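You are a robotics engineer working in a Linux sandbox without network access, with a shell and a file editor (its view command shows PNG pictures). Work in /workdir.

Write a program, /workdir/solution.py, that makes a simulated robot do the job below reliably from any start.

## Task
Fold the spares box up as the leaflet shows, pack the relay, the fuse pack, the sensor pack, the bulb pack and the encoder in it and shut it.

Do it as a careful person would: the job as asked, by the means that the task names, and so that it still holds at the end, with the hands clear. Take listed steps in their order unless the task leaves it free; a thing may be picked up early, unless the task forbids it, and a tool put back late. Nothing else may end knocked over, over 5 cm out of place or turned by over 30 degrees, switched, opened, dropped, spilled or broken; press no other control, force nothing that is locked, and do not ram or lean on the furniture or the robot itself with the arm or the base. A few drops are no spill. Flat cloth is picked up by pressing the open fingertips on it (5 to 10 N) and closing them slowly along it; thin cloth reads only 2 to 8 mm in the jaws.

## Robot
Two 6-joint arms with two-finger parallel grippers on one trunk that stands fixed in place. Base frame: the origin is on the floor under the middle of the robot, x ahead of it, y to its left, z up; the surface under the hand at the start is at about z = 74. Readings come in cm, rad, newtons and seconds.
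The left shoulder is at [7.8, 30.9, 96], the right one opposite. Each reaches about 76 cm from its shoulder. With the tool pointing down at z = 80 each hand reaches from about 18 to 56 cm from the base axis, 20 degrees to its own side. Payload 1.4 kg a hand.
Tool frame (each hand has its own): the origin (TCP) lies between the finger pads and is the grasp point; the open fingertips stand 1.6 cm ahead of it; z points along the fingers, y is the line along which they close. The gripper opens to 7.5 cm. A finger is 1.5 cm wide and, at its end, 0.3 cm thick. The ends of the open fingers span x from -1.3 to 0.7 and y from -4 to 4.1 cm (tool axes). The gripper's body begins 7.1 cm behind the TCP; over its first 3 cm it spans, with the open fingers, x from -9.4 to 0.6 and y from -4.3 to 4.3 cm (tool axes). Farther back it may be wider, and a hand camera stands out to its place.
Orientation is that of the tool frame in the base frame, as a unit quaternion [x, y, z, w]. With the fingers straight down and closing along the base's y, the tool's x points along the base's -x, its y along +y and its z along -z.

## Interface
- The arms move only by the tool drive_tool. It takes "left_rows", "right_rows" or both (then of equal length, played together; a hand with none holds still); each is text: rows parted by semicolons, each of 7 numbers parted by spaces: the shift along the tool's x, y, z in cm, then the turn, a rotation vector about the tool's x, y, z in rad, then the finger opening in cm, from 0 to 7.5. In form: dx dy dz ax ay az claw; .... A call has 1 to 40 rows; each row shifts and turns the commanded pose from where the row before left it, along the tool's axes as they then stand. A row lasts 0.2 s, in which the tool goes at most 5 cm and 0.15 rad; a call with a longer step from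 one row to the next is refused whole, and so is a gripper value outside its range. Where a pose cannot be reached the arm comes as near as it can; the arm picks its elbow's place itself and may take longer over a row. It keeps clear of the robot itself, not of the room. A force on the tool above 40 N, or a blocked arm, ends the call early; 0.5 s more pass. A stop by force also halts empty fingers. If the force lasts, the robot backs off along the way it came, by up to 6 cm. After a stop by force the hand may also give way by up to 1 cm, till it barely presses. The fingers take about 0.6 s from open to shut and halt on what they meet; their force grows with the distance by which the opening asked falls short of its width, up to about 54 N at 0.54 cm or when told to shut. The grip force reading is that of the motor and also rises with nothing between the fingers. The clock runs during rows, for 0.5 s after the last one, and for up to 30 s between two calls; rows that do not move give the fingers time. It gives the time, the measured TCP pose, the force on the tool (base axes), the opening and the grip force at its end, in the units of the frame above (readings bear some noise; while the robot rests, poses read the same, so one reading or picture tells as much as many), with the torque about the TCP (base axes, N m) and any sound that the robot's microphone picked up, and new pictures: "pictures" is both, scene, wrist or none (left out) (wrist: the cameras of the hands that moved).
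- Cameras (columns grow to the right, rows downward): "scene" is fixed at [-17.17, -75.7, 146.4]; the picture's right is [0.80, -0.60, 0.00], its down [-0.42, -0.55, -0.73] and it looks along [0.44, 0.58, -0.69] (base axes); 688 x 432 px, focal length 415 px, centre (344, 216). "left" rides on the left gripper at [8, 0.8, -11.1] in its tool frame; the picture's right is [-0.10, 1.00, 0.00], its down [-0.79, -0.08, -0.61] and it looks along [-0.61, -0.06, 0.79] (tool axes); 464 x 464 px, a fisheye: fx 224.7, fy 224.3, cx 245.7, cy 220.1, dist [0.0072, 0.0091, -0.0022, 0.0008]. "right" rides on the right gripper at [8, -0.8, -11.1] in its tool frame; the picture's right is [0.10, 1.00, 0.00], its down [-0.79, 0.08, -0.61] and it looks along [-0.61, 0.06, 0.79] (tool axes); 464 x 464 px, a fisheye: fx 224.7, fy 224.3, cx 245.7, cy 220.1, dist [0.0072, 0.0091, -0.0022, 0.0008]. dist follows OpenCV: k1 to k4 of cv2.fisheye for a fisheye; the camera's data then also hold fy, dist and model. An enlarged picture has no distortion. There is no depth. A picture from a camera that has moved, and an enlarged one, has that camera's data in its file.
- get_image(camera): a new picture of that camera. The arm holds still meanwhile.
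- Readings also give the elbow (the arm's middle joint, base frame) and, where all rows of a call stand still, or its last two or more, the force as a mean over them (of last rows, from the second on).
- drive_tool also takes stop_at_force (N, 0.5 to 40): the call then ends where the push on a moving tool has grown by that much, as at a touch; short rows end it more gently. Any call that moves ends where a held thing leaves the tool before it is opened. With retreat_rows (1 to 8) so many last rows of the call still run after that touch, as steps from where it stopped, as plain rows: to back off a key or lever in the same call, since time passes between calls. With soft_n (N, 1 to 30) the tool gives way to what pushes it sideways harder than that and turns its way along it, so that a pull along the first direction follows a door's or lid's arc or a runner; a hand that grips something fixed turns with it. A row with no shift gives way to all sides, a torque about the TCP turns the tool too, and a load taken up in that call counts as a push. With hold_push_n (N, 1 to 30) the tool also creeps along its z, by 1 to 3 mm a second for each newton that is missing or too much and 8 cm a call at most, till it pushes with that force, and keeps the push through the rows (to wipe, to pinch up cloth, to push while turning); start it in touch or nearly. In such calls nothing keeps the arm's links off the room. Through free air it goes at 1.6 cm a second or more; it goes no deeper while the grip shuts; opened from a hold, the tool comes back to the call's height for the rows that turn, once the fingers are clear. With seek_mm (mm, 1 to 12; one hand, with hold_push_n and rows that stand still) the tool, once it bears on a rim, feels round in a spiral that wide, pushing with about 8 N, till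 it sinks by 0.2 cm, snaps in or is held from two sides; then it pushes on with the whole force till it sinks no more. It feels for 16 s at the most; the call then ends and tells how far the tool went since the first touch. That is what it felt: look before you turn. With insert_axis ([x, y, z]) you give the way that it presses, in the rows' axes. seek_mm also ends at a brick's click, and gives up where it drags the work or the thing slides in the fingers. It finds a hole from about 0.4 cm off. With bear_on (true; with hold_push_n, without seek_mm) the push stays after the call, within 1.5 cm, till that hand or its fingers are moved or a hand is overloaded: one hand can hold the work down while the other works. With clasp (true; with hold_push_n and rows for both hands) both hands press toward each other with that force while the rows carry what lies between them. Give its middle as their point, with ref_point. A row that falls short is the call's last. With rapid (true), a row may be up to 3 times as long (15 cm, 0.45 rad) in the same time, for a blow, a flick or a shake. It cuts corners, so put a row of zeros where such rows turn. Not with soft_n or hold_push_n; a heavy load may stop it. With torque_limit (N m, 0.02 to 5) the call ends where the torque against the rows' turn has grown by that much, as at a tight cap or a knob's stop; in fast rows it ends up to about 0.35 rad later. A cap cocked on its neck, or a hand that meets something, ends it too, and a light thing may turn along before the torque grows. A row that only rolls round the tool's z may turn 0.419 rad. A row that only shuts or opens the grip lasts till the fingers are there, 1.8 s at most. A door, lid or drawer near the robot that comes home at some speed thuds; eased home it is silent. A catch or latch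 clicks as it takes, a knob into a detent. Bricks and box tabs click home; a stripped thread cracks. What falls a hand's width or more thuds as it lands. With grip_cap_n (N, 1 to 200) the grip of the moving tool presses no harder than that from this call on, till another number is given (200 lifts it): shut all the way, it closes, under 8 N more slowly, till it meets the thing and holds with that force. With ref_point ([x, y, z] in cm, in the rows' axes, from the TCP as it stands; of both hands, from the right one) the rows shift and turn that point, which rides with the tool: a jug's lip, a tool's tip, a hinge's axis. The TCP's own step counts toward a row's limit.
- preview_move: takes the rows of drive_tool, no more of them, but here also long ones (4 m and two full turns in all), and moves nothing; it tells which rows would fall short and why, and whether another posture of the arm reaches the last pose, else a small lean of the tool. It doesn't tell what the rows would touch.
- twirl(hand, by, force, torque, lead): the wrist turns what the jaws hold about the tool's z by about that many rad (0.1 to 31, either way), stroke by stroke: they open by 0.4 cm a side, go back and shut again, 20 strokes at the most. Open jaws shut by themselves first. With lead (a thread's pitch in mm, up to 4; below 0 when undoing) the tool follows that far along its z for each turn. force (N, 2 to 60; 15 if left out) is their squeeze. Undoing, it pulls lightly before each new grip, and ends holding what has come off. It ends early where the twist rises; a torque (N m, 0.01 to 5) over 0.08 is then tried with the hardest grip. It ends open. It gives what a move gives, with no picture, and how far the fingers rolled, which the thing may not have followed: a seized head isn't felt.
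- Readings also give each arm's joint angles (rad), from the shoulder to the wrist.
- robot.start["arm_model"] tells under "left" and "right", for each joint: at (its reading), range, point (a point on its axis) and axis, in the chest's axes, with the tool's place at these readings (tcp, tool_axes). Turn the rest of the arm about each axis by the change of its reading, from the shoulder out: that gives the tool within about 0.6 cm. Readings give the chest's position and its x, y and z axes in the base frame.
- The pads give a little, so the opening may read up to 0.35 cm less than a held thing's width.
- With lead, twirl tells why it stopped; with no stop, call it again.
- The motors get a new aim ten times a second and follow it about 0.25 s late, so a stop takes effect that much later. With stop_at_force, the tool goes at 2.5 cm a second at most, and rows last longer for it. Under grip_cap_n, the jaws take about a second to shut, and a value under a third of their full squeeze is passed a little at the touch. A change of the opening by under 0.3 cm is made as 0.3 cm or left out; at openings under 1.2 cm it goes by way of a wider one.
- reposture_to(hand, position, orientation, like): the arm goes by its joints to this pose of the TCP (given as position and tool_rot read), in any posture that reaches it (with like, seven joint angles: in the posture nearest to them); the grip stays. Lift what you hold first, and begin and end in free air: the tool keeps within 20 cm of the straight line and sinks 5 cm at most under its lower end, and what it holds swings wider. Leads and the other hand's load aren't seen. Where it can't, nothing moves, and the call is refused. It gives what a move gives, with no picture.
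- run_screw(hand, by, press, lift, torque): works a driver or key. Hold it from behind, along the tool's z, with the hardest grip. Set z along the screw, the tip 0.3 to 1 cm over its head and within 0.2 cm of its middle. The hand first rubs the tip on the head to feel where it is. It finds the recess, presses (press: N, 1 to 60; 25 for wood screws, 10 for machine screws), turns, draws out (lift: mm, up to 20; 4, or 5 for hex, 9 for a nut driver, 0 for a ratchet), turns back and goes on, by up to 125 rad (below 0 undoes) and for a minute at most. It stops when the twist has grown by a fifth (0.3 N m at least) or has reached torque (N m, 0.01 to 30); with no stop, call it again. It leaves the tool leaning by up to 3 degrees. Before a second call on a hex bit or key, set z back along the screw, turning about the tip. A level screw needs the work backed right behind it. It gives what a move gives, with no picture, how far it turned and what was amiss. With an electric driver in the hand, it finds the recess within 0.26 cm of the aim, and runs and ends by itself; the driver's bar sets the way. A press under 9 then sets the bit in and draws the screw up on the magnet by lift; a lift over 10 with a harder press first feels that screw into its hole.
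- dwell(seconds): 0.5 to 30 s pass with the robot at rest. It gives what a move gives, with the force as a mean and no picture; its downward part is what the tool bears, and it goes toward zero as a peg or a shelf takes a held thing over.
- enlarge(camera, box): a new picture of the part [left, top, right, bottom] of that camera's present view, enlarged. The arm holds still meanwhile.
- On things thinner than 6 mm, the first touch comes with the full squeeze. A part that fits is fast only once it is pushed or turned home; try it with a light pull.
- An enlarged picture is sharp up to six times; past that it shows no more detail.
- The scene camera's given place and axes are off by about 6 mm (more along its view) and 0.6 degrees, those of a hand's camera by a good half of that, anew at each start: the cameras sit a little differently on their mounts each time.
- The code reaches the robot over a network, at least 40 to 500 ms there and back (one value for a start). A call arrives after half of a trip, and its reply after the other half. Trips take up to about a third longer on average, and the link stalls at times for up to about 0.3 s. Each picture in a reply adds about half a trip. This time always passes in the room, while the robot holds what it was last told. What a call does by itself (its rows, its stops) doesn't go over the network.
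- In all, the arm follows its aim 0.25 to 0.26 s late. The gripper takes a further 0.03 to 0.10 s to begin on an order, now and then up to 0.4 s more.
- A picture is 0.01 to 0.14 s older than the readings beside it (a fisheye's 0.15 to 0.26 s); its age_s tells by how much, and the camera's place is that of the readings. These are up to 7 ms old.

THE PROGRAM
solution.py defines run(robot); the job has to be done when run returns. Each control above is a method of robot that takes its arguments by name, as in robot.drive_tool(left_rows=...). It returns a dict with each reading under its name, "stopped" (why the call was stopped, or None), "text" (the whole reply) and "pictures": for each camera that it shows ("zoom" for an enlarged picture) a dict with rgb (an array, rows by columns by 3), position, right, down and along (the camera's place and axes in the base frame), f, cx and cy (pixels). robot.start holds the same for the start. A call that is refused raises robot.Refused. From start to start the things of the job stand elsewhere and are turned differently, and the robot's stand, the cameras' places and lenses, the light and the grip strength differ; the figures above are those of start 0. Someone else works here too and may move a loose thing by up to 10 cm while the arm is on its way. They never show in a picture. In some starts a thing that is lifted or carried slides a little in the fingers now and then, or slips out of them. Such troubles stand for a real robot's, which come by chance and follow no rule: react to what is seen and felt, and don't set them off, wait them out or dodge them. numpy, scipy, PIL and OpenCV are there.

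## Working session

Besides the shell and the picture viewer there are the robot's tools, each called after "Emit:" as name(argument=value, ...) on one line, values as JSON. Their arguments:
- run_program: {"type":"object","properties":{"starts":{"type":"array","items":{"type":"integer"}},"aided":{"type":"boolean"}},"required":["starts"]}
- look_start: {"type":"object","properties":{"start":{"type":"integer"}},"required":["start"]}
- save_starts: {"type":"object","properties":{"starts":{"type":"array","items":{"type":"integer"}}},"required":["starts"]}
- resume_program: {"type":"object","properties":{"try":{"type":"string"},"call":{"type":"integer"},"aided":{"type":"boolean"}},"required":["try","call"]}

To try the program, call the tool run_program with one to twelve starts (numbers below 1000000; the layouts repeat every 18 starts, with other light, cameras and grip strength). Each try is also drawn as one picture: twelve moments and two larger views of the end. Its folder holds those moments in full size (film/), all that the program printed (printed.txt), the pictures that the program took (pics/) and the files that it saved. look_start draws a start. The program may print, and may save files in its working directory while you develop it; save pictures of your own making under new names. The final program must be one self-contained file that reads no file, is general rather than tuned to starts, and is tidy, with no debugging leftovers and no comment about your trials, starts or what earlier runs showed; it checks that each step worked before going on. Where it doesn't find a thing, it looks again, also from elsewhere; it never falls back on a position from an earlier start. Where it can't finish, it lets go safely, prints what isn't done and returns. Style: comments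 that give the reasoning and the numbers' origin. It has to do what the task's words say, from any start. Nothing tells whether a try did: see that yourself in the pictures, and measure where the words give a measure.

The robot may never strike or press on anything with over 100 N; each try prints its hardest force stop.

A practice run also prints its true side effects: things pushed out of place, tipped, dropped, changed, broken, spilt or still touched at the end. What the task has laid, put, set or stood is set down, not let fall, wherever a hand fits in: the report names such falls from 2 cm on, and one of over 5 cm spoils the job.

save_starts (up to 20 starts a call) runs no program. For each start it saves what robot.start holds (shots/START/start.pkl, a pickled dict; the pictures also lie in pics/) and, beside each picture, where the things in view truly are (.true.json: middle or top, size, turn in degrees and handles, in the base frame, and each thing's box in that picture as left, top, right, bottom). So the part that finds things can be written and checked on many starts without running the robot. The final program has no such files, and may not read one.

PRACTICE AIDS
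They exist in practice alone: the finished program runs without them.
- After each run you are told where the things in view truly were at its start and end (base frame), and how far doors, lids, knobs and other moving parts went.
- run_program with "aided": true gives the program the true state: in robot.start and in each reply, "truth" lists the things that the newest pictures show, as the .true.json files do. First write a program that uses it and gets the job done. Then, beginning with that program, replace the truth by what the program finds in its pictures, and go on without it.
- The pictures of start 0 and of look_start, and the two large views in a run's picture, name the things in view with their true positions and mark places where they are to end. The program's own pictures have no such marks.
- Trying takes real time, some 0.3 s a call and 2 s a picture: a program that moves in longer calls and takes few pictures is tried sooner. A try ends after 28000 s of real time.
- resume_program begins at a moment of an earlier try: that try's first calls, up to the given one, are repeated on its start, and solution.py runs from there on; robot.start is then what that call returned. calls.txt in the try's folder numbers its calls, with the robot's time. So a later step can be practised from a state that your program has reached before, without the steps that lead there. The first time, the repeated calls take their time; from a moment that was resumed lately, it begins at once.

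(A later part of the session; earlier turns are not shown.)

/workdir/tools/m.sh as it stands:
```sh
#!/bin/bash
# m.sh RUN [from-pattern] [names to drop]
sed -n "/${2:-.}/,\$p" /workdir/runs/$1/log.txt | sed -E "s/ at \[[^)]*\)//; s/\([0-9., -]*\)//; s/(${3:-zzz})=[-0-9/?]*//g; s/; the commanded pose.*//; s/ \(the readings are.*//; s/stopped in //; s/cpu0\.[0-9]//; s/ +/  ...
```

```bash
cd /workdir/tools; export OMP_NUM_THREADS=1 OPENBLAS_NUM_THREADS=1; cat folds.py; python3 folds.py 'wing' 047 048 | cut -c1-170 | head -90
```

```text
import re,glob,sys
rows=[]
for f in sorted(sum([glob.glob('/workdir/runs/%s*/log.txt'%p) for p in sys.argv[2:]],[])):
    L=open(f).read().split('\n');ang={}
    for i,l in enumerate(L):
        m=re.match(r"\('Fold', '([a-z ]+)', ([-0-9.]+), (\d+), '(\w+)', (-?1), (-?\d+)\) None cost ([0-9.]+)",l)
        if m:
            n=m[1].replace('right ','R').replace('left ','L');j=i+1
            while j<len(L) and not re.match(r"\(|draw|carry|=====|rake|CK",L[j]): j+=1
            txt='\n'.join(L[i:j]);a=re.findall(r' %s=(-?\d+)/(-?\d+)(?!\?|\d)'%n,txt);b=re.findall(r' %s=(-?\d+)/(-?\d+)'%n,'\n'.join(L[:i]))
            at=re.findall(r'at \[([^\]]*)\] (-?\d+)',txt or '')
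            rows.append((n,f.split('/')[-2].replace('_start','.'),m[2],m[3],m[4][0],m[5],m[6],m[7],b[-1][1] if b else '0',"/".join(a[-1]) if a else '0','F'*txt.count('force on the tool')+'h'*txt.count('held thing'),' '.join(at[0][0].split())+' '+at[0][1] if at else ''))
for r in sorted(rows,key=lambda r:r[0]):
    if re.search(sys.argv[1],r[0]) and (int(r[8])<25)==("hook" not in sys.argv[1]): print('%s %-7s st%5s t%s %s s%2s l%3s c%s %3s->%3s %-2s %s'%r)
Lwing 047.7   st -3.0 t49 r s-1 l-15 c3.6   0->32/30 Fh 35.5 -13.7 178
Lwing 048.1   st -1.5 t42 r s 1 l 15 c3.8   0->-2/0 F  39.6 -21.2 161
Lwing 048.1   st -1.5 t49 r s-1 l-15 c3.4   0->11/1 F  39.3 -20.5 160
Lwing 048.1   st -1.5 t49 r s-1 l-15 c3.3   1->1/0    38.5 -20.4 160
Lwing 048.1   st  0.0 t49 r s-1 l-15 c3.7   0->1/0    38.6 -20.5 160
Lwing 048.1   st -1.5 t42 r s-1 l-15 c3.8   0->2/0    39.1 -20.7 161
Lwing 048.1   st  0.0 t42 r s-1 l-15 c4.0   0->3/0    39.3 -20.9 161
Lwing 048.1   st -1.5 t35 r s-1 l-15 c4.1   0->2/0    39.3 -20.8 161
Lwing 048.1   st -1.5 t35 r s 1 l 15 c4.2   0->2/0 F  39.4 -21.2 161
Lwing 048.1   st -1.5 t28 r s-1 l-15 c4.2   0->12/1    39.3 -21.1 160
Lwing 048.1   st -1.5 t28 r s-1 l-15 c4.2   1->2/1    39. -23. 160
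Lwing 048.3   st -1.5 t42 r s-1 l-15 c2.4   0->2/2 F  34. -6.8 160
Lwing 048.3   st -1.5 t35 r s-1 l-15 c2.7   2->5/5 F  34.3 -7.3 159
Lwing 048.3   st  0.0 t35 r s-1 l-15 c2.7   5->27/29    34.5 -7.5 159
Lwing 048.4   st -1.5 t42 r s-1 l-15 c3.4   0->  0 F  34.6 -16.7 164
Lwing 048.4   st -1.5 t35 r s-1 l-15 c3.6   0->-2/0 F  34.9 -16.6 164
Lwing 048.4   st  0.0 t42 r s-1 l-15 c3.5   0->3/0 F  35.3 -16.7 165
Lwing 048.4   st  0.0 t42 r s-1 l-15 c3.4   0->1/2    35.7 -16.7 165
Lwing 048.4   st -1.5 t49 r s-1 l-15 c2.9   2->7/8    35.6 -16.7 165
Lwing 048.4   st -1.5 t49 r s-1 l-15 c2.9   8->38/37    35.3 -16.9 165
Lwing 048.6   st  0.0 t28 r s-1 l-30 c3.7   0->-3/0    31.5 -14.2 153
Lwing 048.6   st -1.5 t35 r s-1 l-15 c3.6   0->2/1    32. -14.4 166
Lwing 048.6   st -1.5 t28 r s-1 l-15 c3.7   1->25/22 F  32.2 -14.6 166
Lwing 048.6   st -1.5 t28 r s-1 l-15 c3.5  22->35/34    32.3 -15. 164
Rwing 047.7   st -3.0 t35 r s 1 l 15 c3.5   0->8/5 F  35.7 -13.7 177
Rwing 047.7   st -1.5 t28 r s 1 l  0 c2.9   5->30/28    36.5 -12.5 -173
Rwing 048.1   st  0.0 t28 r s 1 l 30 c4.0   1->19/2 F  39.2 -20.9 161
Rwing 048.1   st -3.0 t42 r s 1 l 15 c3.3   2->1/2    39.1 -20.8 161
Rwing 048.1   st  0.0 t28 r s 1 l 30 c4.0   2->17/2    39.1 -20.9 161
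Rwing 048.1   st  0.0 t28 r s 1 l 30 c4.0   2->17/2 F  39.2 -21.2 161
Rwing 048.1   st -3.0 t35 r s 1 l 15 c3.2   2->14/8    39.2 -21.3 161
Rwing 048.3   st -3.0 t28 r s 1 l  0 c2.6   0->25/25    42.1 -7.5 159
Rwing 048.4   st -1.5 t28 r s-1 l  0 c3.1   0->24/25 F  36.7 -17.6 -167
```

```bash
cd /workdir/tools; cat ../src/b_arm.py; cat ../src/c_box.py | head -70
```

```text
# ---------------------------------------------------------------------------------------------------- the arms
TIP = np.array([0.0, 0.0, 1.6])        # middle of the fingertips' ends, in the tool frame
OPEN = 7.5
# Balls (x, y, z, radius; tool frame) that wrap a finger, with y counted from its pad, and the rest of the hand.
FINGER = np.array([[-.3, .15, .9, .6], [-.7, .5, -.9, 1.1], [-.7, 1, -3.4, 1.3], [-3.2, 1, -3.6, 1.3],
                   [-.8, 1.2, -6, 1.5], [-4.2, 1.2, -5.8, 1.5], [-8, 1.2, -5.6, 1.5]])
PALM = np.array([[-2, 2, -8.6, 2.7], [-2, -2, -8.6, 2.7], [-6.8, 2, -8.6, 2.7], [-6.8, -2, -8.6, 2.7],
                 [-4.4, 0, -13, 3.2], [-4.4, 0, -17, 3.4], [8.3, 1.2, -11.4, 1.9], [8.3, -1.2, -11.4, 1.9], [3.5, 0, -12.3, 1]])
TIPS = 4                               # the first four balls are the fingers' ends, which are meant to touch things


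class Arm:
    """Kinematics of one arm, both as its motors read and, after calibration, as it truly stands."""
    # Upper arm, forearm, wrist link, shoulder offset, the forearm's built-in bend and the TCP as seen from the
    # wrist's cross: all as they follow from the joint axes in robot.start["arm_model"].
    UPPER, FORE, LINK, OFFSET, BEND = 26.4, 25.22, 7.4, 2.0, 0.2403
    TCP = np.array([4.4, 0.0, 16.63])
    # N m per rad of each joint's servo: a push F needs the aim to lie J'F / stiffness beyond the contact.
    STIFFNESS = np.array([80.0, 80, 80, 10, 10, 10])
    LEAD = 12.5                        # the robot takes an arm that stays some 15 cm from its aim for blocked
    # Calibration: joint offsets, sag per cm of the hand's lever, shift and turn of the arm's foot and of the camera.
    # The spreads are what the robot's description allows (2 to 6 degrees at the hand, 3 mm at the camera).
    SPREAD = np.array([.04] * 6 + [0, 3e-4, 3e-4, 1.5e-3, 1e-3, 0] + [.3, .3, .5] + [.005] * 3 + [.35] * 3 + [.007] * 3) + 1e-9

    def __init__(self, start, hand):
        model = start["arm_model"][hand]
        s = -1.0 if hand == "left" else 1.0
        self.sign, self.zero = np.array([s, 1, 1, 1, -s, s]), np.array([0, 0, 0, 0, np.pi / 2, 0])
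        self.foot = np.array([*model["point"][0][:2], model["point"][1][2] + start["chest position"][2]])
        ends = np.array([self.joints(np.array(model["range"])[:, i]) for i in (0, 1)])
        self.low, self.high = ends.min(0), ends.max(0)
        self.mount = inv(self.read_pose(self.joints(start[hand + "_joint angles"]))) @ camera_pose(start["pictures"][hand])
        self.cal = np.zeros(24)

    def joints(self, reading):
        """The six real joints of a reading, whose third entry is always 0."""
        return (np.delete(np.asarray(reading, float), 2) - self.zero) * self.sign

    def chain(self, q):
        """The tool's pose, and a point and the axis of each joint."""
        q = np.moveaxis(np.asarray(q, float), -1, 0)[..., None]
        out, side = np.cos(q[0]) * X + np.sin(q[0]) * Y, np.cos(q[0]) * Y - np.sin(q[0]) * X
        way = lambda a: np.sin(a) * out + np.cos(a) * Z
        shoulder = self.foot + self.OFFSET * out
        elbow = shoulder + self.UPPER * way(q[1])
        wrist = elbow + self.FORE * way(q[1] + q[2] - self.BEND)
        d, e = way(q[1] + q[2] + q[3]), way(q[1] + q[2] + q[3] + np.pi / 2)
        cross = wrist + self.LINK * d
        z, y = np.cos(q[4]) * d + np.sin(q[4]) * side, np.cos(q[4]) * side - np.sin(q[4]) * d
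        R = np.stack([np.cos(q[5]) * e + np.sin(q[5]) * y, np.cos(q[5]) * y - np.sin(q[5]) * e, z], -1)
        return (pose(R, cross + R @ self.TCP), np.stack([self.foot + 0 * z, shoulder, elbow, wrist, cross, cross], -2),
                np.stack([Z + 0 * z, side, side, side, -e, z], -2))

    def read_pose(self, q):
        return self.chain(q)[0]

    def levers(self, q, point):
        """How far a point of the tool moves per rad of each joint."""
        T, points, axes = self.chain(q)
        return np.cross(axes, apply(T, point)[..., None, :] - points)

    def error(self, q):
        return self.cal[:6] + self.cal[6:12] * self.levers(q, PALM[4, :3])[..., 2]

    def shift(self):
        return placed(spin(self.cal[15:18]), self.foot + self.cal[12:15], self.foot)

    def true_pose(self, q):
        return self.shift() @ self.read_pose(q + self.error(q))

    def camera(self, q):
        return self.true_pose(q) @ self.mount @ pose(spin(self.cal[21:]), self.cal[18:21])

    def solve(self, T):
        """The readings at which the tool truly stands at T (elbow up); out of reach, the elbow bends backward."""
        T = inv(self.shift()) @ T
        x, z = T[..., :3, 0], T[..., :3, 2]
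        w = apply(T, -self.TCP) - self.foot
        yaw = np.arctan2(w[..., 1:2], w[..., :1])
        out, side = np.cos(yaw) * X + np.sin(yaw) * Y, np.cos(yaw) * Y - np.sin(yaw) * X
        dot = lambda a, b: (a * b).sum(-1, keepdims=True)
        swing, pitch = np.arcsin(np.clip(dot(z, side), -1, 1)), np.arctan2(dot(z, out), z[..., 2:]) % (2 * np.pi)
        d, e = np.sin(pitch) * out + np.cos(pitch) * Z, np.cos(pitch) * out - np.sin(pitch) * Z
        roll = np.arctan2(dot(x, np.cos(swing) * side - np.sin(swing) * d), dot(x, e))
        k = w - self.LINK * d - self.OFFSET * out
        c = (dot(k, k) - self.UPPER ** 2 - self.FORE ** 2) / (2 * self.UPPER * self.FORE)
        bend = np.where(c < 1, np.arccos(np.clip(c, -1, 1)), 1 - c)
        lift = np.arctan2(dot(k, out), k[..., 2:]) - np.arctan2(self.FORE * np.sin(bend), self.UPPER + self.FORE * np.cos(bend))
        q = np.concatenate([yaw, lift, bend + self.BEND, pitch - lift - bend - self.BEND, swing, roll], -1)
        return q - self.error(q)

    def room(self, q):
        """Degrees left to the nearest joint stop; an elbow within 15 degrees of straight counts as at its stop."""
        return np.degrees(np.minimum(np.minimum(q - self.low, self.high - q).min(-1), q[..., 2] - self.BEND - .26))

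    def give(self, q, force, point):
        """What to add to the aim so that this point of the tool pushes with this force, or as hard as LEAD allows."""
        levers = self.levers(q, point)
        lead = (levers * np.asarray(force)[..., None, :]).sum(-1) / 100 / self.STIFFNESS
        return lead / np.maximum(norm((levers * lead[..., None]).sum(-2)) / self.LEAD, 1)[..., None]

    def softness(self, q):
        """How far the aim lies from the fingertips for each newton that they push down with."""
        levers = self.levers(q, TIP)
        return norm((levers * levers[..., 2:] / 100 / self.STIFFNESS[:, None]).sum(-2))

    def balls(self, q, opening):
        """Centres and radii of balls that wrap the hand and the arm."""
        T, p, axes = self.chain(q + self.error(q))
        hand = np.vstack([np.stack([FINGER, FINGER * [1, -1, 1, 1]], 1).reshape(-1, 4), PALM])
        apart = np.r_[np.tile([.5, -.5], len(FINGER)), np.zeros(len(PALM))][:, None] * Y
        local = hand[:, :3] + np.asarray(opening, float)[..., None, None] * apart
        shoulder, elbow, wrist, cross = (p[..., i, :] for i in range(1, 5))
        # The motor of the fifth joint stands out 6 cm along that joint's axis.
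        arm = [cross + 6.3 * axes[..., 4, :], .4 * cross + .6 * wrist + 3.5 * axes[..., 4, :]]
        arm += [wrist + t * (elbow - wrist) for t in (0, .25, .5, .75, 1)] + [elbow + t * (shoulder - elbow) for t in (.3, .6)]
        centres = np.concatenate([apply(T[..., None, :, :], local), np.stack(arm, -2)], -2)
        return apply(self.shift(), centres), np.r_[hand[:, 3], 3.7, 3.2, 4, 4, 4, 4, 5, 4, 4]


# ---------------------------------------------------------------------------------------------------- the box
# The blank, measured on pictures of it, in the box's own frame: x toward its right side, y toward the lid, z up from
# the middle of the card. Each panel: parent, a point on its crease, the crease's axis, and its outline when flat.
CARD = 0.3


def _mirrored(half):
    return half + [(-x, y) for x, y in half[::-1]]


PANELS = {
    "base": (None, (0, 0), X, _mirrored([(9.65, -8.16), (9.65, 8.16)])),
    "front": ("base", (0, -8.16), -X, _mirrored([(9.8, -12.95), (9.8, -8.16)])),
    "top": ("front", (0, -12.95), -X, _mirrored([(9.4, -13.63), (9.4, -12.95)])),
    "inner": ("top", (0, -13.63), -X, _mirrored([(9.1, -18.3), (9.4, -13.63)])),
    "back": ("base", (0, 8.16), X, _mirrored([(9.65, 8.16), (9.65, 13.0)])),
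    "lid": ("back", (0, 13.0), X, _mirrored([(9.25, 13.0), (9.25, 28.32)])),
    "flap": ("lid", (0, 28.32), X, _mirrored([(8.7, 28.32), (7.55, 32.3)])),
}
for _n, _s in (("right", 1), ("left", -1)):
    for _name, _parent, _point, _axis, _outline in (
            ("side", "base", (9.65, 0), -_s * Y, [(9.65, -7.82), (14.48, -7.82), (14.48, 7.82), (9.65, 7.82)]),
            ("front ear", _n + " side", (0, -7.82), -X,
             [(10, -13.75), (13.3, -13.75), (14.27, -11.75), (14.27, -7.82), (10, -7.82)]),
            ("back ear", _n + " side", (0, 7.82), X, [(10, 7.82), (14.27, 7.82), (14.27, 11.4), (13.3, 13.35), (10, 13.35)]),
            ("wing", "lid", (9.17, 0), -_s * Y,
             [(9.17, 13.65), (10, 13.85), (11.2, 14.8), (12.4, 16.4), (13.2, 18), (13.2, 26.15), (9.17, 27.7)]),
            ("tab", "inner", (0, -18.3), -X, [(3.8, -18.6), (6.85, -18.6), (7.05, -18.3), (3.6, -18.3)])):
        PANELS[_n + " " + _name] = (_parent, (_s * _point[0], _point[1]), _axis, [(_s * x, y) for x, y in _outline][::_s])
NAMES = list(PANELS)
PARENT = [NAMES.index(p[0] or "base") for p in PANELS.values()]
PIVOT = np.array([(*p[1], 0) for p in PANELS.values()], float)
AXIS = np.array([p[2] for p in PANELS.values()])
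OUTLINE = [np.array(p[3], np.float32) for p in PANELS.values()]
CARRIES = np.eye(len(NAMES), dtype=bool)            # [a, b]: panel b swings with the crease of panel a
for _k in range(len(NAMES) - 1, 0, -1):
    CARRIES[PARENT[_k]] |= CARRIES[_k]


def _inside(k, points):
    """How deep flat points lie inside the (convex) outline of panel k."""
    a = OUTLINE[k]
    along = unit(np.roll(a, -1, 0) - a)
    inward = np.c_[-along[:, 1], along[:, 0]]
    return (points[..., :2] @ inward.T - (a * inward).sum(1)).min(-1)


def _samples():
    """Points 0.6 cm apart round each panel (panel, place, outward normal, is it a cut edge), and some on its face."""
    rim, face = [], []
    for k, corners in enumerate(OUTLINE):
        for a, b in zip(corners, np.roll(corners, -1, 0)):
            count, normal = max(1, int(norm(b - a) / .6)), unit([b[1] - a[1], a[0] - b[0]])
            for p in a + (np.arange(count)[:, None] + .5) / count * (b - a):
                joined = any(_inside(j, p + .05 * normal) > 0 for j in range(len(NAMES)) if k == PARENT[j] or j == PARENT[k])
                rim.append((k, *p, 0, *normal, 0, not joined))
        grid = np.stack(np.meshgrid(np.arange(-14.4, 15, 1.6), np.arange(-18, 33, 1.6)), -1).reshape(-1, 2)
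        face += [(k, *p, 0) for p in np.vstack([grid[_inside(k, grid) > 0], corners])]
    rim, face = np.array(rim), np.array(face)
    return rim[:, 0].astype(int), rim[:, 1:4], rim[:, 4:7], rim[:, 7] > 0, face[:, 0].astype(int), face[:, 1:]


RIM_PANEL, RIM, RIM_NORMAL, RIM_CUT, FACE_PANEL, FACE = _samples()


class Box:
    """Where the box's base lies, and the angle of each crease (0 flat, 90 as in the finished box)."""

    def __init__(self, base, angles=None):
```

```bash
cd /workdir/tools; export OMP_NUM_THREADS=1 OPENBLAS_NUM_THREADS=1; python3 folds.py 'side|flap|top' 047 048 | cut -c1-170 | awk '{print}' | sort -k1,1 -k6,9 | head -100; ./m.sh 048_start4 'wings and flap' | grep -v "^ *goal" | sed -n 1,60p | cut -c1-200
```

```text
Lside 047.5   st    0 t42 r s 1 l 15 c2.3   0->2/0 F  27.3 -26.9 -145
Lside 047.5   st    0 t49 r s 1 l 15 c2.1   0->2/0 F  29.9 -24.9 -146
Lside 047.5   st    0 t49 r s 1 l 15 c2.6   0->8/0    33.5 -22.5 -145
Lside 047.5   st    5 t42 r s 1 l  0 c2.3   5->28/26    27.1 -26.9 -145
Lside 047.5   st    5 t42 r s 1 l  0 c2.4   0->4/5    27.7 -26.9 -145
Lside 047.5   st    5 t42 r s 1 l 15 c2.3   0->  0    27.1 -27.1 -145
Lside 047.5   st    5 t49 r s 1 l 15 c1.9   0->2/0    28. -26.5 -146
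Lside 047.5   st  2.5 t42 r s 1 l 15 c2.3   0->  0    27. -27.1 -146
Lside 047.5   st  2.5 t49 r s 1 l 15 c2.2   0->1/0 F  30. -24.9 -146
Lside 048.1   st   -5 t49 r s 1 l 15 c2.4   0->23/23 h  34.9 -27.1 -145
Lside 048.1   st -2.5 t49 r s 1 l 15 c2.1  23->39/38    32.7 -27.5 -145
Lside 048.4   st    0 t49 r s 1 l 15 c3.8   0->29/26 h  40.5 -24.3 -145
Lside 048.4   st   -5 t49 r s 1 l 15 c3.1   0->1/1 FF 40.6 -24.9 -145
Lside 048.4   st   -5 t49 r s 1 l 15 c3.4   0->20/0 F  40.9 -24.8 -145
Lside 048.4   st -2.5 t49 r s 1 l 15 c3.5   1->1/0    40.7 -24.9 -145
Lside 047.0   st    0 t49 r s-1 l  0 c1.7   0->2/0 FF 30.9 -21.1 153
Lside 047.0   st   -5 t49 r s-1 l  0 c1.7   0->27/27    30.8 -21.1 152
Lside 047.0   st   -5 t49 r s-1 l  0 c1.7  11->32/33    30. -20.9 154
Lside 047.0   st -2.5 t49 r s-1 l  0 c1.9   0->1/0 FF 31.4 -20.8 153
Lside 047.10  st    5 t49 r s-1 l  0 c1.7  21->38/37    36.9 -12.5 143
Lside 047.10  st    5 t49 r s-1 l  0 c2.0   0->23/21    38.1 -12.9 144
Lside 047.12  st    5 t49 r s-1 l  0 c1.6   0->31/30    36.3 -12.9 145
Lside 047.13  st    5 t49 r s-1 l  0 c1.8   7->33/32 hh 36.3 -19.3 143
Lside 047.13  st    5 t49 r s-1 l  0 c2.0   0->8/7    37.9 -20.1 145
Lside 047.15  st   -5 t49 r s-1 l  0 c2.3   0->30/30    29.9 -27.1 151
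Lside 047.16  st    5 t49 r s-1 l  0 c2.8   6->35/34    42.4 -20.2 150
Lside 047.16  st    5 t49 r s-1 l  0 c3.1   0->9/6    44.6 -20.4 150
Lside 047.17  st    5 t49 r s-1 l  0 c2.1  22->40/39    37. -12.4 153
Lside 047.17  st    5 t49 r s-1 l  0 c2.4   0->22/22 h  39.8 -12.9 154
Lside 047.2   st    5 t49 r s-1 l  0 c2.7   0->31/30    42.9 -10.2 152
Lside 047.7   st    5 t49 r s-1 l  0 c1.6   0->28/28 h  31.3 -14.9 152
Lside 047.9   st    5 t49 r s-1 l  0 c1.4   4->31/30 h  33.5 -9.3 143
Lside 047.9   st    5 t49 r s-1 l  0 c1.7   0->4/4    36.4 -10.4 145
Lside 048.3   st    5 t49 r s-1 l  0 c2.6   0->31/30    38.7 -4.8 161
Lside 048.6   st    5 t49 r s-1 l  0 c1.5   0->30/29    35. -13. 145
Lside 047.14  st   -5 t49 r s-1 l-15 c2.7   0->25/25 h  29.7 -26. -179
Rside 047.2   st   -5 t49 l s-1 l 30 c4.0   0->34/32    50.2 -5.8 -157
Rside 047.0   st   -5 t42 r s 1 l  0 c1.8   0->2/0    31.6 -19.5 144
Rside 047.0   st -2.5 t35 r s 1 l 15 c3.4  22->38/40    32.3 -20.1 145
Rside 047.0   st -2.5 t35 r s 1 l 15 c3.5   0->19/22 F  31.9 -19.8 145
Rside 047.10  st    5 t28 r s 1 l  0 c2.9  17->26/26    47.3 -7.6 172
Rside 047.10  st    5 t28 r s 1 l  0 c3.2   0->14/17    47.4 -7.7 172
Rside 047.12  st  2.5 t28 r s 1 l  0 c3.2  19->33/31    45.9 -12.2 -150
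Rside 047.12  st  2.5 t28 r s 1 l  0 c3.6   0->21/19    45.8 -11.9 -150
Rside 047.13  st    5 t28 r s 1 l  0 c2.8  18->31/29    48.5 -21.3 161
Rside 047.13  st    5 t28 r s 1 l  0 c3.1   0->18/18    48.8 -21.5 161
Rside 047.14  st   -5 t28 r s 1 l  0 c2.3  18->33/31    37.4 -27.8 167
Rside 047.14  st   -5 t28 r s 1 l  0 c2.6   0->20/18    37.6 -27.7 167
Rside 047.15  st   -5 t42 r s 1 l  0 c2.0   0->22/24 F  34.9 -24.8 144
Rside 047.15  st -2.5 t42 r s 1 l  0 c1.8  24->41/40    35.2 -25.4 143
Rside 047.16  st    5 t28 r s 1 l  0 c2.5   7->17/18    44.3 -20.1 150
Rside 047.16  st    5 t28 r s 1 l  0 c2.5  18->27/27    44.5 -20.1 150
Rside 047.16  st    5 t28 r s 1 l  0 c2.8   0->7/7    44.4 -20.2 150
Rside 047.17  st    5 t42 r s 1 l  0 c2.0  24->38/37    39.5 -12.7 153
Rside 047.17  st    5 t42 r s 1 l  0 c2.3   0->25/24 hh 38.8 -12.4 153
Rside 047.7   st   -5 t42 r s 1 l  0 c2.2   0->26/25    33.4 -17.2 145
Rside 048.3   st    5 t35 r s 1 l  0 c2.7   0->27/26    39.1 -4.5 161
Rside 048.6   st    5 t28 r s 1 l  0 c2.6  18->29/28    40.6 -9.3 -175
Rside 048.6   st    5 t28 r s 1 l  0 c3.0   0->16/18    41. -9.3 -176
Rside 047.9   st    5 t42 r s 1 l-15 c2.8   0->26/27    45.2 -9.8 156
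Rside 047.5   st    5 t28 r s-1 l  0 c3.0   0->2/1 FF 37.9 -8.6 -166
Rside 047.5   st  2.5 t28 r s-1 l  0 c2.7  16->26/26    38.5 -8.2 -167
Rside 047.5   st  2.5 t28 r s-1 l  0 c2.8   1->15/16 F  38.5 -8.2 -167
Rside 048.1   st    0 t28 r s-1 l  0 c2.6  18->29/28    41.1 -21.6 -155
Rside 048.1   st  2.5 t28 r s-1 l  0 c2.9   0->20/18    40.8 -21.6 -154
Rside 048.4   st    5 t28 r s-1 l  0 c2.8  18->28/28    48.3 -26. 166
Rside 048.4   st    5 t28 r s-1 l  0 c3.2   0->18/18    48.3 -26. 166
flap 047.7   st    5 t49 r s-1 l  0 c1.5   0->38/38    36. -14.8 178
flap 048.1   st    0 t49 r s-1 l  0 c1.5   0->34/33 h  39.6 -21.6 161
flap 048.3   st   -5 t49 r s-1 l  0 c1.7   0->38/36    34.2 -7.2 160
flap 048.4   st -2.5 t49 r s-1 l  0 c1.6   0->40/39    34.8 -19.3 163
flap 048.6   st   -5 t49 r s-1 l  0 c1.1   6->37/36    32. -14.5 166
flap 048.6   st   -5 t49 r s-1 l  0 c1.4   0->8/6    32.2 -14.9 166
top 047.10  st    2 t49 l s 1 l-15 c3.3   0->16/22    36.3 -12.4 143
top 047.12  st    2 t49 l s 1 l-15 c3.1   0->-0/22    35.2 -12.7 144
top 047.17  st    2 t42 l s 1 l-15 c3.2   0->12/18    36.6 -12.3 153
top 047.2   st    2 t42 l s 1 l-15 c3.6   0->11/18    41.9 -10.1 151
top 047.9   st    2 t49 l s 1 l-15 c2.5   0->0/16 h  33.3 -9.3 143
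top 048.3   st    1 t49 l s 1 l-15 c2.6   1->13/20    33.2 -7.2 159
top 048.6   st    1 t42 l s 1 l-15 c2.7  17->21/27    32. -12.5 152
top 048.6   st    1 t42 l s 1 l-15 c3.1   0->11/17    32. -12.3 152
top 047.0   st    0 t49 r s 1 l  0 c3.0   0->17/22    32.2 -20.4 145
top 047.13  st    2 t49 r s 1 l 15 c3.7   0->14/22    35.8 -19. 142
top 047.14  st    2 t49 r s 1 l  0 c1.8   0->15/19    37.5 -27.7 167
top 047.15  st    2 t49 r s 1 l 15 c2.8   0->16/8 h  35.1 -25.6 143
top 047.16  st    2 t49 r s 1 l  0 c1.3  14->14/27    35.9 -27.3 175
top 047.16  st    2 t49 r s 1 l  0 c1.7   0->8/14 h  36.2 -24.8 173
top 047.5   st    2 t49 r s 1 l  0 c1.3   0->13/22    33.3 -27.8 -173
top 047.7   st    2 t49 r s 1 l  0 c1.7   0->9/17 h  33.3 -24.9 165
top 048.1   st    0 t49 r s 1 l  0 c1.8  14->9/17 h  43.8 -23.4 -167
top 048.1   st    0 t49 r s 1 l  0 c1.8  17->18/27    46.5 -26.4 -171
top 048.1   st    1 t49 r s 1 l-15 c2.3   0->9/14 h  43.8 -22.3 -166
top 048.4   st    1 t49 r s 1 l-15 c1.8  18->15/31    37.8 -27.4 -173
top 048.4   st    1 t49 r s 1 l-15 c2.2   0->11/18 F  37.9 -27.3 -173
===== folding the lid's wings and flap up
('Fold', 'flap', -2.5, 49, 'right', -1, 0) None cost 1.6
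 look[447 918s] r ok d [ 0.06 0.42 -0.09] 0.1 front=92/90? top=90/80? inner=90/99? Rside=90/89 Rfe=89/90? Rbe=83/84 Lside=92/90 Lfe=89/90? Lbe=87/88 
 look[458 943s] r ok d [ 0.9 -2.29 0.08] 1.3 front=92/90? top=90/80? inner=90/99? flap=40/39 Rside=90/89? Rfe=89/90? Rbe=83/84 Lside=92/90 Lfe=89/90? Lbe=87/87 
('Fold', 'flap', -2.5, 42, 'right', -1, 0) None cost 1.0
 look[468 970s] r ok d [-0.07 -0.06 -0.03] 0.1 front=92/90? top=90/80? inner=90/99? flap=90/89 Rside=90/89 Rfe=89/90? Rbe=83/83 Lside=92/90 Lfe=89/90? Lbe=86/87 
('Fold', 'left wing', -1.5, 42, 'right', -1, -15) None cost 3.4
 look[470 975s] r ok d [ 0.11 -0.04 0.05] 0.1 front=91/90? top=90/80? inner=90/99? flap=90/89 Rside=90/89? Rfe=89/90? Rbe=83/83 Lside=93/90 Lfe=89/90 Lbe=86/87 
 [475] STOP row 2 (right hand): the force on the tool passed its limit at 40 N
 look[480 996s] r ok d [-0.18 -0.06 -0. ] -0.2 front=91/90? top=90/80? inner=90/99? flap=90/89 Rside=90/89 Rfe=89/90? Rbe=83/83 Lside=93/90 Lfe=89/90? Lbe=86/87 
 FAILED the left wing does not stay up
 look[483 999s] r BAD d [0. 0. 0.] -0.0 front=91/90? top=90/80? inner=90/99? flap=90/89 Rside=90/89 Rfe=89/90? Rbe=83/83 Lside=93/90 Lfe=89/90? Lbe=86/87 cpu1.5
 look[485 1003s] r BAD d [0. 0. 0.] -0.0 front=91/90? top=90/80? inner=90/99? flap=90/89 Rside=90/89 Rfe=89/90? Rbe=83/83 Lside=93/90 Lfe=89/90? Lbe=86/87 cpu1.5
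 look[487 1006s] r ok d [ 0.11 -0.09 -0.03] 0.3 front=91/90? top=90/80 inner=90/99 flap=91/89? Rside=89/89 Rfe=89/90 Rbe=83/83 Rwing=-2/0? Lside=92/90 Lfe=89/90? Lbe=86/87 cpu1.2
('Fold', 'left wing', -1.5, 35, 'right', -1, -15) None cost 3.6
 look[489 1010s] r ok d [-0.14 -0.01 0.03] -0.3 front=91/90? top=90/80? inner=90/99? flap=90/89 Rside=90/89 Rfe=89/90? Rbe=83/83 Rwing=-1/0 Lside=92/90 Lfe=89/90? Lbe=86/87 
 [494] STOP row 2 (right hand): the force on the tool passed its limit at 40 N
 look[500 1031s] r ok d [-0.36 -0.05 0.01] 0.3 front=91/90? top=90/80? inner=90/99? flap=90/89 Rside=89/89? Rfe=89/90? Rbe=83/83 Lside=92/90 Lfe=89/90 Lbe=86/87 Lwing=-2/0 
 FAILED the left wing does not stay up
 look[503 1035s] r BAD d [0. 0. 0.] -0.0 front=91/90? top=90/80? inner=90/99? flap=90/89 Rside=89/89 Rfe=89/90? Rbe=83/83 Lside=92/90 Lfe=89/90? Lbe=86/87 Lwing=-2/0 cpu1.4
 look[505 1038s] r ok d [-0.04 -0.08 -0.04] 0.2 front=92/90? top=89/80? inner=90/99? flap=90/89 Rside=89/89 Rfe=89/90? Rbe=83/83 Rwing=3/0 Lside=92/90 Lfe=89/90? Lbe=86/87 cpu1.4
('Fold', 'left wing', 0.0, 42, 'right', -1, -15) None cost 3.5
 look[507 1042s] r ok d [-0.02 0.05 -0. ] -0.1 front=91/90? top=89/80? inner=90/99? flap=90/89 Rside=89/89 Rfe=88/90? Rbe=83/83 Rwing=2/0 Lside=92/90 Lfe=89/90? Lbe=86/87 
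 [513] STOP row 2 (right hand): the force on the tool passed its limit at 40 N
 look[518 1064s] r ok d [ 0.15 -0.06 -0.02] 0.1 front=91/90? top=89/80? inner=90/99? flap=90/89 Rside=89/89 Rfe=88/90? Rbe=83/83 Rwing=1/0 Lside=92/90 Lfe=89/90? Lbe=85/87 Lwing=3/0 cpu1.3
('Fold', 'left wing', 0.0, 42, 'right', -1, -15) None cost 3.4
 look[531 1088s] r ok d [-0.54 -0.01 0.05] 0.3 front=90/90? top=89/80? inner=90/99? flap=90/89 Rside=89/89 Rfe=88/90? Rbe=83/83 Lside=92/90 Lfe=89/90? Lbe=85/87 Lwing=-1/2 cpu1.2
 FAILED the left wing does not stay up
 look[533 1091s] r ok d [ 0.19 -0.22 -0.03] 0.3 front=91/90? top=89/80? inner=90/99? flap=90/89 Rside=88/89 Rfe=88/90? Rbe=83/83 Rwing=-1/0 Lside=92/90 Lfe=89/90? Lbe=85/87 Lwing=1/2 cpu2.1
('Fold', 'left wing', -1.5, 49, 'right', -1, -15) None cost 2.9
 look[535 1096s] r ok d [-0.16 0.26 -0.03] -0.2 front=91/90? top=89/80? inner=90/99? flap=90/89 Rside=89/89? Rfe=88/90? Rbe=83/83 Lside=92/90 Lfe=89/90 Lbe=85/87 Lwing=1/2 
 look[546 1117s] r ok d [-0.63 0.16 0.08] -0.2 front=91/90? top=89/80? inner=90/99? flap=90/89 Rside=89/89 Rfe=88/90? Rbe=83/83 Lside=92/90 Lfe=89/90? Lbe=85/87 Lwing=7/8 cpu1.5
('Fold', 'left wing', -1.5, 49, 'right', -1, -15) None cost 2.9
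 look[558 1141s] r ok d [ 0.91 0.07 -0.01] -0.1 front=91/90? top=89/80? inner=90/99? flap=89/89 Rside=88/89? Rfe=88/90? Rbe=83/83 Lside=92/90 Lfe=89/90 Lbe=85/87 Lwing=38/37 cpu1.2
('Fold', 'left wing', -3.0, 42, 'right', -1, -15) None cost 2.6
 look[568 1169s] r ok d [-0.1 -0.08 -0.03] 0.1 front=91/90? top=89/80? inner=90/99? flap=89/89 Rside=88/89 Rfe=87/90? Rbe=83/83 Lside=91/90 Lfe=89/90? Lbe=85/87 Lwing=84/84 cpu1.4
 plan: here None there 4.5 ('Fold', 'right wing', 1.5, 35, 'right', -1, 30)
draw ('Hold', 'right side', 'right', 0, 1, 0, 0.0, 2.2) [ 36.5 -17.5] -166
 look[570 1189s] r ok d [ 0.47 -0.2 0.01] 0.2 front=92/90 top=89/80 inner=90/99 flap=89/89? Rside=90/89 Rfe=87/90 Rbe=82/83 Lside=91/90? Lfe=89/90 Lbe=86/87 Lwing=84/84? 
 look[578 1198s] r ok d [ 0.12 -0.03 -0.03] 0.1 front=92/90 top=89/80 inner=90/99 flap=89/89? Rside=91/90 Rfe=87/90 Rbe=82/83 Lside=92/90? Lfe=89/90 Lbe=86/87 Lwing=84/84? 
('Fold', 'right wing', -1.5, 28, 'right', -1, 0) None cost 3.1
 look[580 1206s] r ok d [-0.25 0.34 -0.04] -0.6 front=92/90? top=89/80? inner=90/99? flap=90/89 Rside=92/90 Rfe=87/90? Rbe=82/83 Lside=92/90 Lfe=89/90? Lbe=86/87 Lwing=85/83 
 [584] STOP row 2 (right hand): the force on the tool passed its limit at 40 N
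 look[590 1224s] r ok d [ 0.16 -0.07 0.03] 0.2 front=92/90? top=89/80? inner=90/99? flap=90/89 Rside=92/90 Rfe=87/90 Rbe=81/83 Rwing=24/25 Lside=92/90? Lfe=89/90? Lbe=86/87 Lwing=85/83 cpu1.2
('Fold', 'right wing', -3.0, 28, 'right', -1, 0) None cost 2.7
 look[602 1244s] r ok d [-0.02 -0.03 0.01] -0.1 front=92/90? top=89/80? inner=90/99? flap=90/89 Rside=91/90 Rfe=87/90 Rbe=81/83 Rwing=43/42 Lside=92/90? Lfe=89/90? Lbe=86/87 Lwing=85/83 
('Fold', 'right wing', -3.0, 28, 'right', -1, 0) None cost 2.2
 look[612 1270s] r ok d [ 0.29 -0.16 -0.04] 0.5 front=92/90? top=89/80? inner=90/99? flap=91/89 Rside=90/90 Rfe=87/90? Rbe=82/83 Rwing=85/85 Lside=92/90 Lfe=89/90? Lbe=86/87 Lwing=85/83 cpu1.1
CK 612 s5 1270s
 cpu 46
===== raising the lid
('Raise', 'right wing', 2, 'right', -1, 0) ('Hold', 'left side', 'left', -4, 1, -36, 16.0, 2.9) cost 4.9
 look[616 1278s] l ok d [-0.32 0.08 0.04] 0.0 front=93/90 top=89/80 inner=90/98 flap=91/89 Rside=91/90? Rfe=87/90? Rbe=82/83? Rwing=85/85 Lside=94/90 Lfe=88/90 Lbe=86/87 Lwing=85/83? 
 look[620 1285s] r ok d [-0.22 0.03 0.03] -0.2 front=93/90 top=89/80 inner=90/98 flap=89/89 Rside=91/90? Rfe=87/90? Rbe=82/83? Rwing=85/85 Lside=94/90 Lfe=88/90 Lbe=86/87 Lwing=85/83? 
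 look[634 1321s] r ok d [ 0.01 -0.46 0.01] 0.1 front=91/90? top=89/80 inner=90/98? back=18/19 flap=89/89 Rside=90/89 Rfe=86/90 Rbe=81/84 Rwing=85/85 Lside=94/90? Lfe=88/90? Lbe=86/88 Lwing=86/83? 
CK 634 s6 1321s
 cpu 2
===== packing the items
('Shut', -2.5, -42, 'right', -1, 30) ('Press', , 'left', 30, -16, -90) cost 6.1
carry sensor pack ('Carry', 'left', 0, 15, 3) [49.94 2.09] -> [ 31.24 -15.85]
```

```bash
cd /workdir; grep -h "STOP.*40 N" runs/048_start*/log.txt | sed -E 's/the force on the tool passed its limit at 40 N.*\(\[/ ([/' | cut -c1-200 | head -40; sed -n 470,478p runs/048_start4/calls.txt | cut -c1-400
```

```text
   [390] STOP stopped in row 2 (right hand):  ([0.3, -1.1, 0.0], [1.6, -0.6, 27.8]) [-0.5, -0.2, -0.1] [1.7, -0.9, 1.3]
   [410] STOP stopped in row 2 (right hand):  ([-0.1, -0.4, -0.2], [0.2, -0.4, 27.4]) [0.8, -1.0, -0.3] [0.7, 0.0, 0.5]
   [496] STOP stopped in row 1 (right hand):  ([1.1, -0.1, 0.1], [1.4, 0.7, 29.7]) [0.6, -0.8, -0.5] [-0.5, -0.7, 1.2]
   [557] STOP stopped in row 2 (right hand):  ([0.0, 0.2, -0.4], [-0.4, 0.4, 29.4]) [0.7, 0.0, -0.1] [0.2, -0.3, 1.3]
   [604] STOP stopped in row 2 (right hand):  ([0.0, 0.5, 0.5], [-0.4, 0.7, 27.4]) [-0.4, 0.0, 0.2] [-0.1, -0.4, 1.4]
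   [247] STOP stopped in row 4 (left hand):  ([-5.9, 0.4, 6.4], [1.9, 0.4, 17.6]) [0.5, 0.2, -0.1] [1.3, -0.1, 0.9]
   [270] STOP stopped in row 9 (left hand):  ([-1.2, 11.3, 6.7], [0.3, -1.1, 19.3]) [0.9, 1.1, 0.8] [1.5, 0.1, 1.4]
   [310] STOP stopped in row 2 (right hand):  ([2.0, -0.1, 1.5], [-0.3, 0.8, 26.6]) [0.3, -0.5, -0.7] [1.5, 0.5, 2.8]
   [325] STOP stopped in row 2 (right hand):  ([0.1, -0.9, 0.6], [0.0, 1.1, 28.6]) [-0.7, 0.1, -1.4] [1.0, 0.6, 1.7]
   [113] STOP stopped in row 1 (right hand):  ([1.9, 0.7, 0.0], [4.9, 0.2, 28.7]) [-0.9, 0.1, -0.7] [1.9, 1.2, 1.4]
   [125] STOP stopped in row 1 (right hand):  ([-0.2, 0.1, 0.4], [-1.0, 0.0, 28.3]) [0.9, -0.5, 0.1] [1.1, 0.2, 0.9]
   [127] STOP stopped in row 10 (right hand):  ([0.5, 0.0, 0.6], [1.8, 1.2, 29.2]) [0.0, 1.5, -0.6] [2.0, 0.4, 1.2]
   [333] STOP stopped in row 16 (right hand):  ([2.4, -0.2, 2.7], [1.4, 0.2, 28.7]) [-0.6, -0.2, -0.3] [-2.6, 1.2, 2.1]
   [475] STOP stopped in row 2 (right hand):  ([1.6, 0.7, 0.6], [0.2, 1.1, 29.7]) [-0.4, 0.0, 0.3] [1.3, 0.5, 2.3]
   [494] STOP stopped in row 2 (right hand):  ([-0.7, 0.7, 0.3], [-9.1, 1.7, 31.0]) [-0.7, 0.3, 0.1] [0.9, -0.3, 1.9]
   [513] STOP stopped in row 2 (right hand):  ([-0.5, -0.2, 0.1], [-0.4, 0.2, 30.1]) [-0.4, -0.1, -0.1] [0.8, 0.0, 1.7]
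   [584] STOP stopped in row 2 (right hand):  ([0.3, 0.8, -0.8], [-2.5, 0.9, 30.9]) [0.0, -0.7, -0.3] [-0.6, 0.2, 2.1]
   [418] STOP stopped in row 1 (right hand):  ([-0.6, 0.5, -0.2], [1.4, 0.4, 29.3]) [0.3, -0.4, 0.4] [1.3, 0.0, 1.7]
470 974.8 s drive_tool
471 976.1 s drive_tool
472 976.9 s drive_tool
473 979.3 s drive_tool
474 980.3 s drive_tool
475 981.1 s drive_tool
476 986.8 s drive_tool
477 990.3 s dwell
478 992.3 s drive_tool
```

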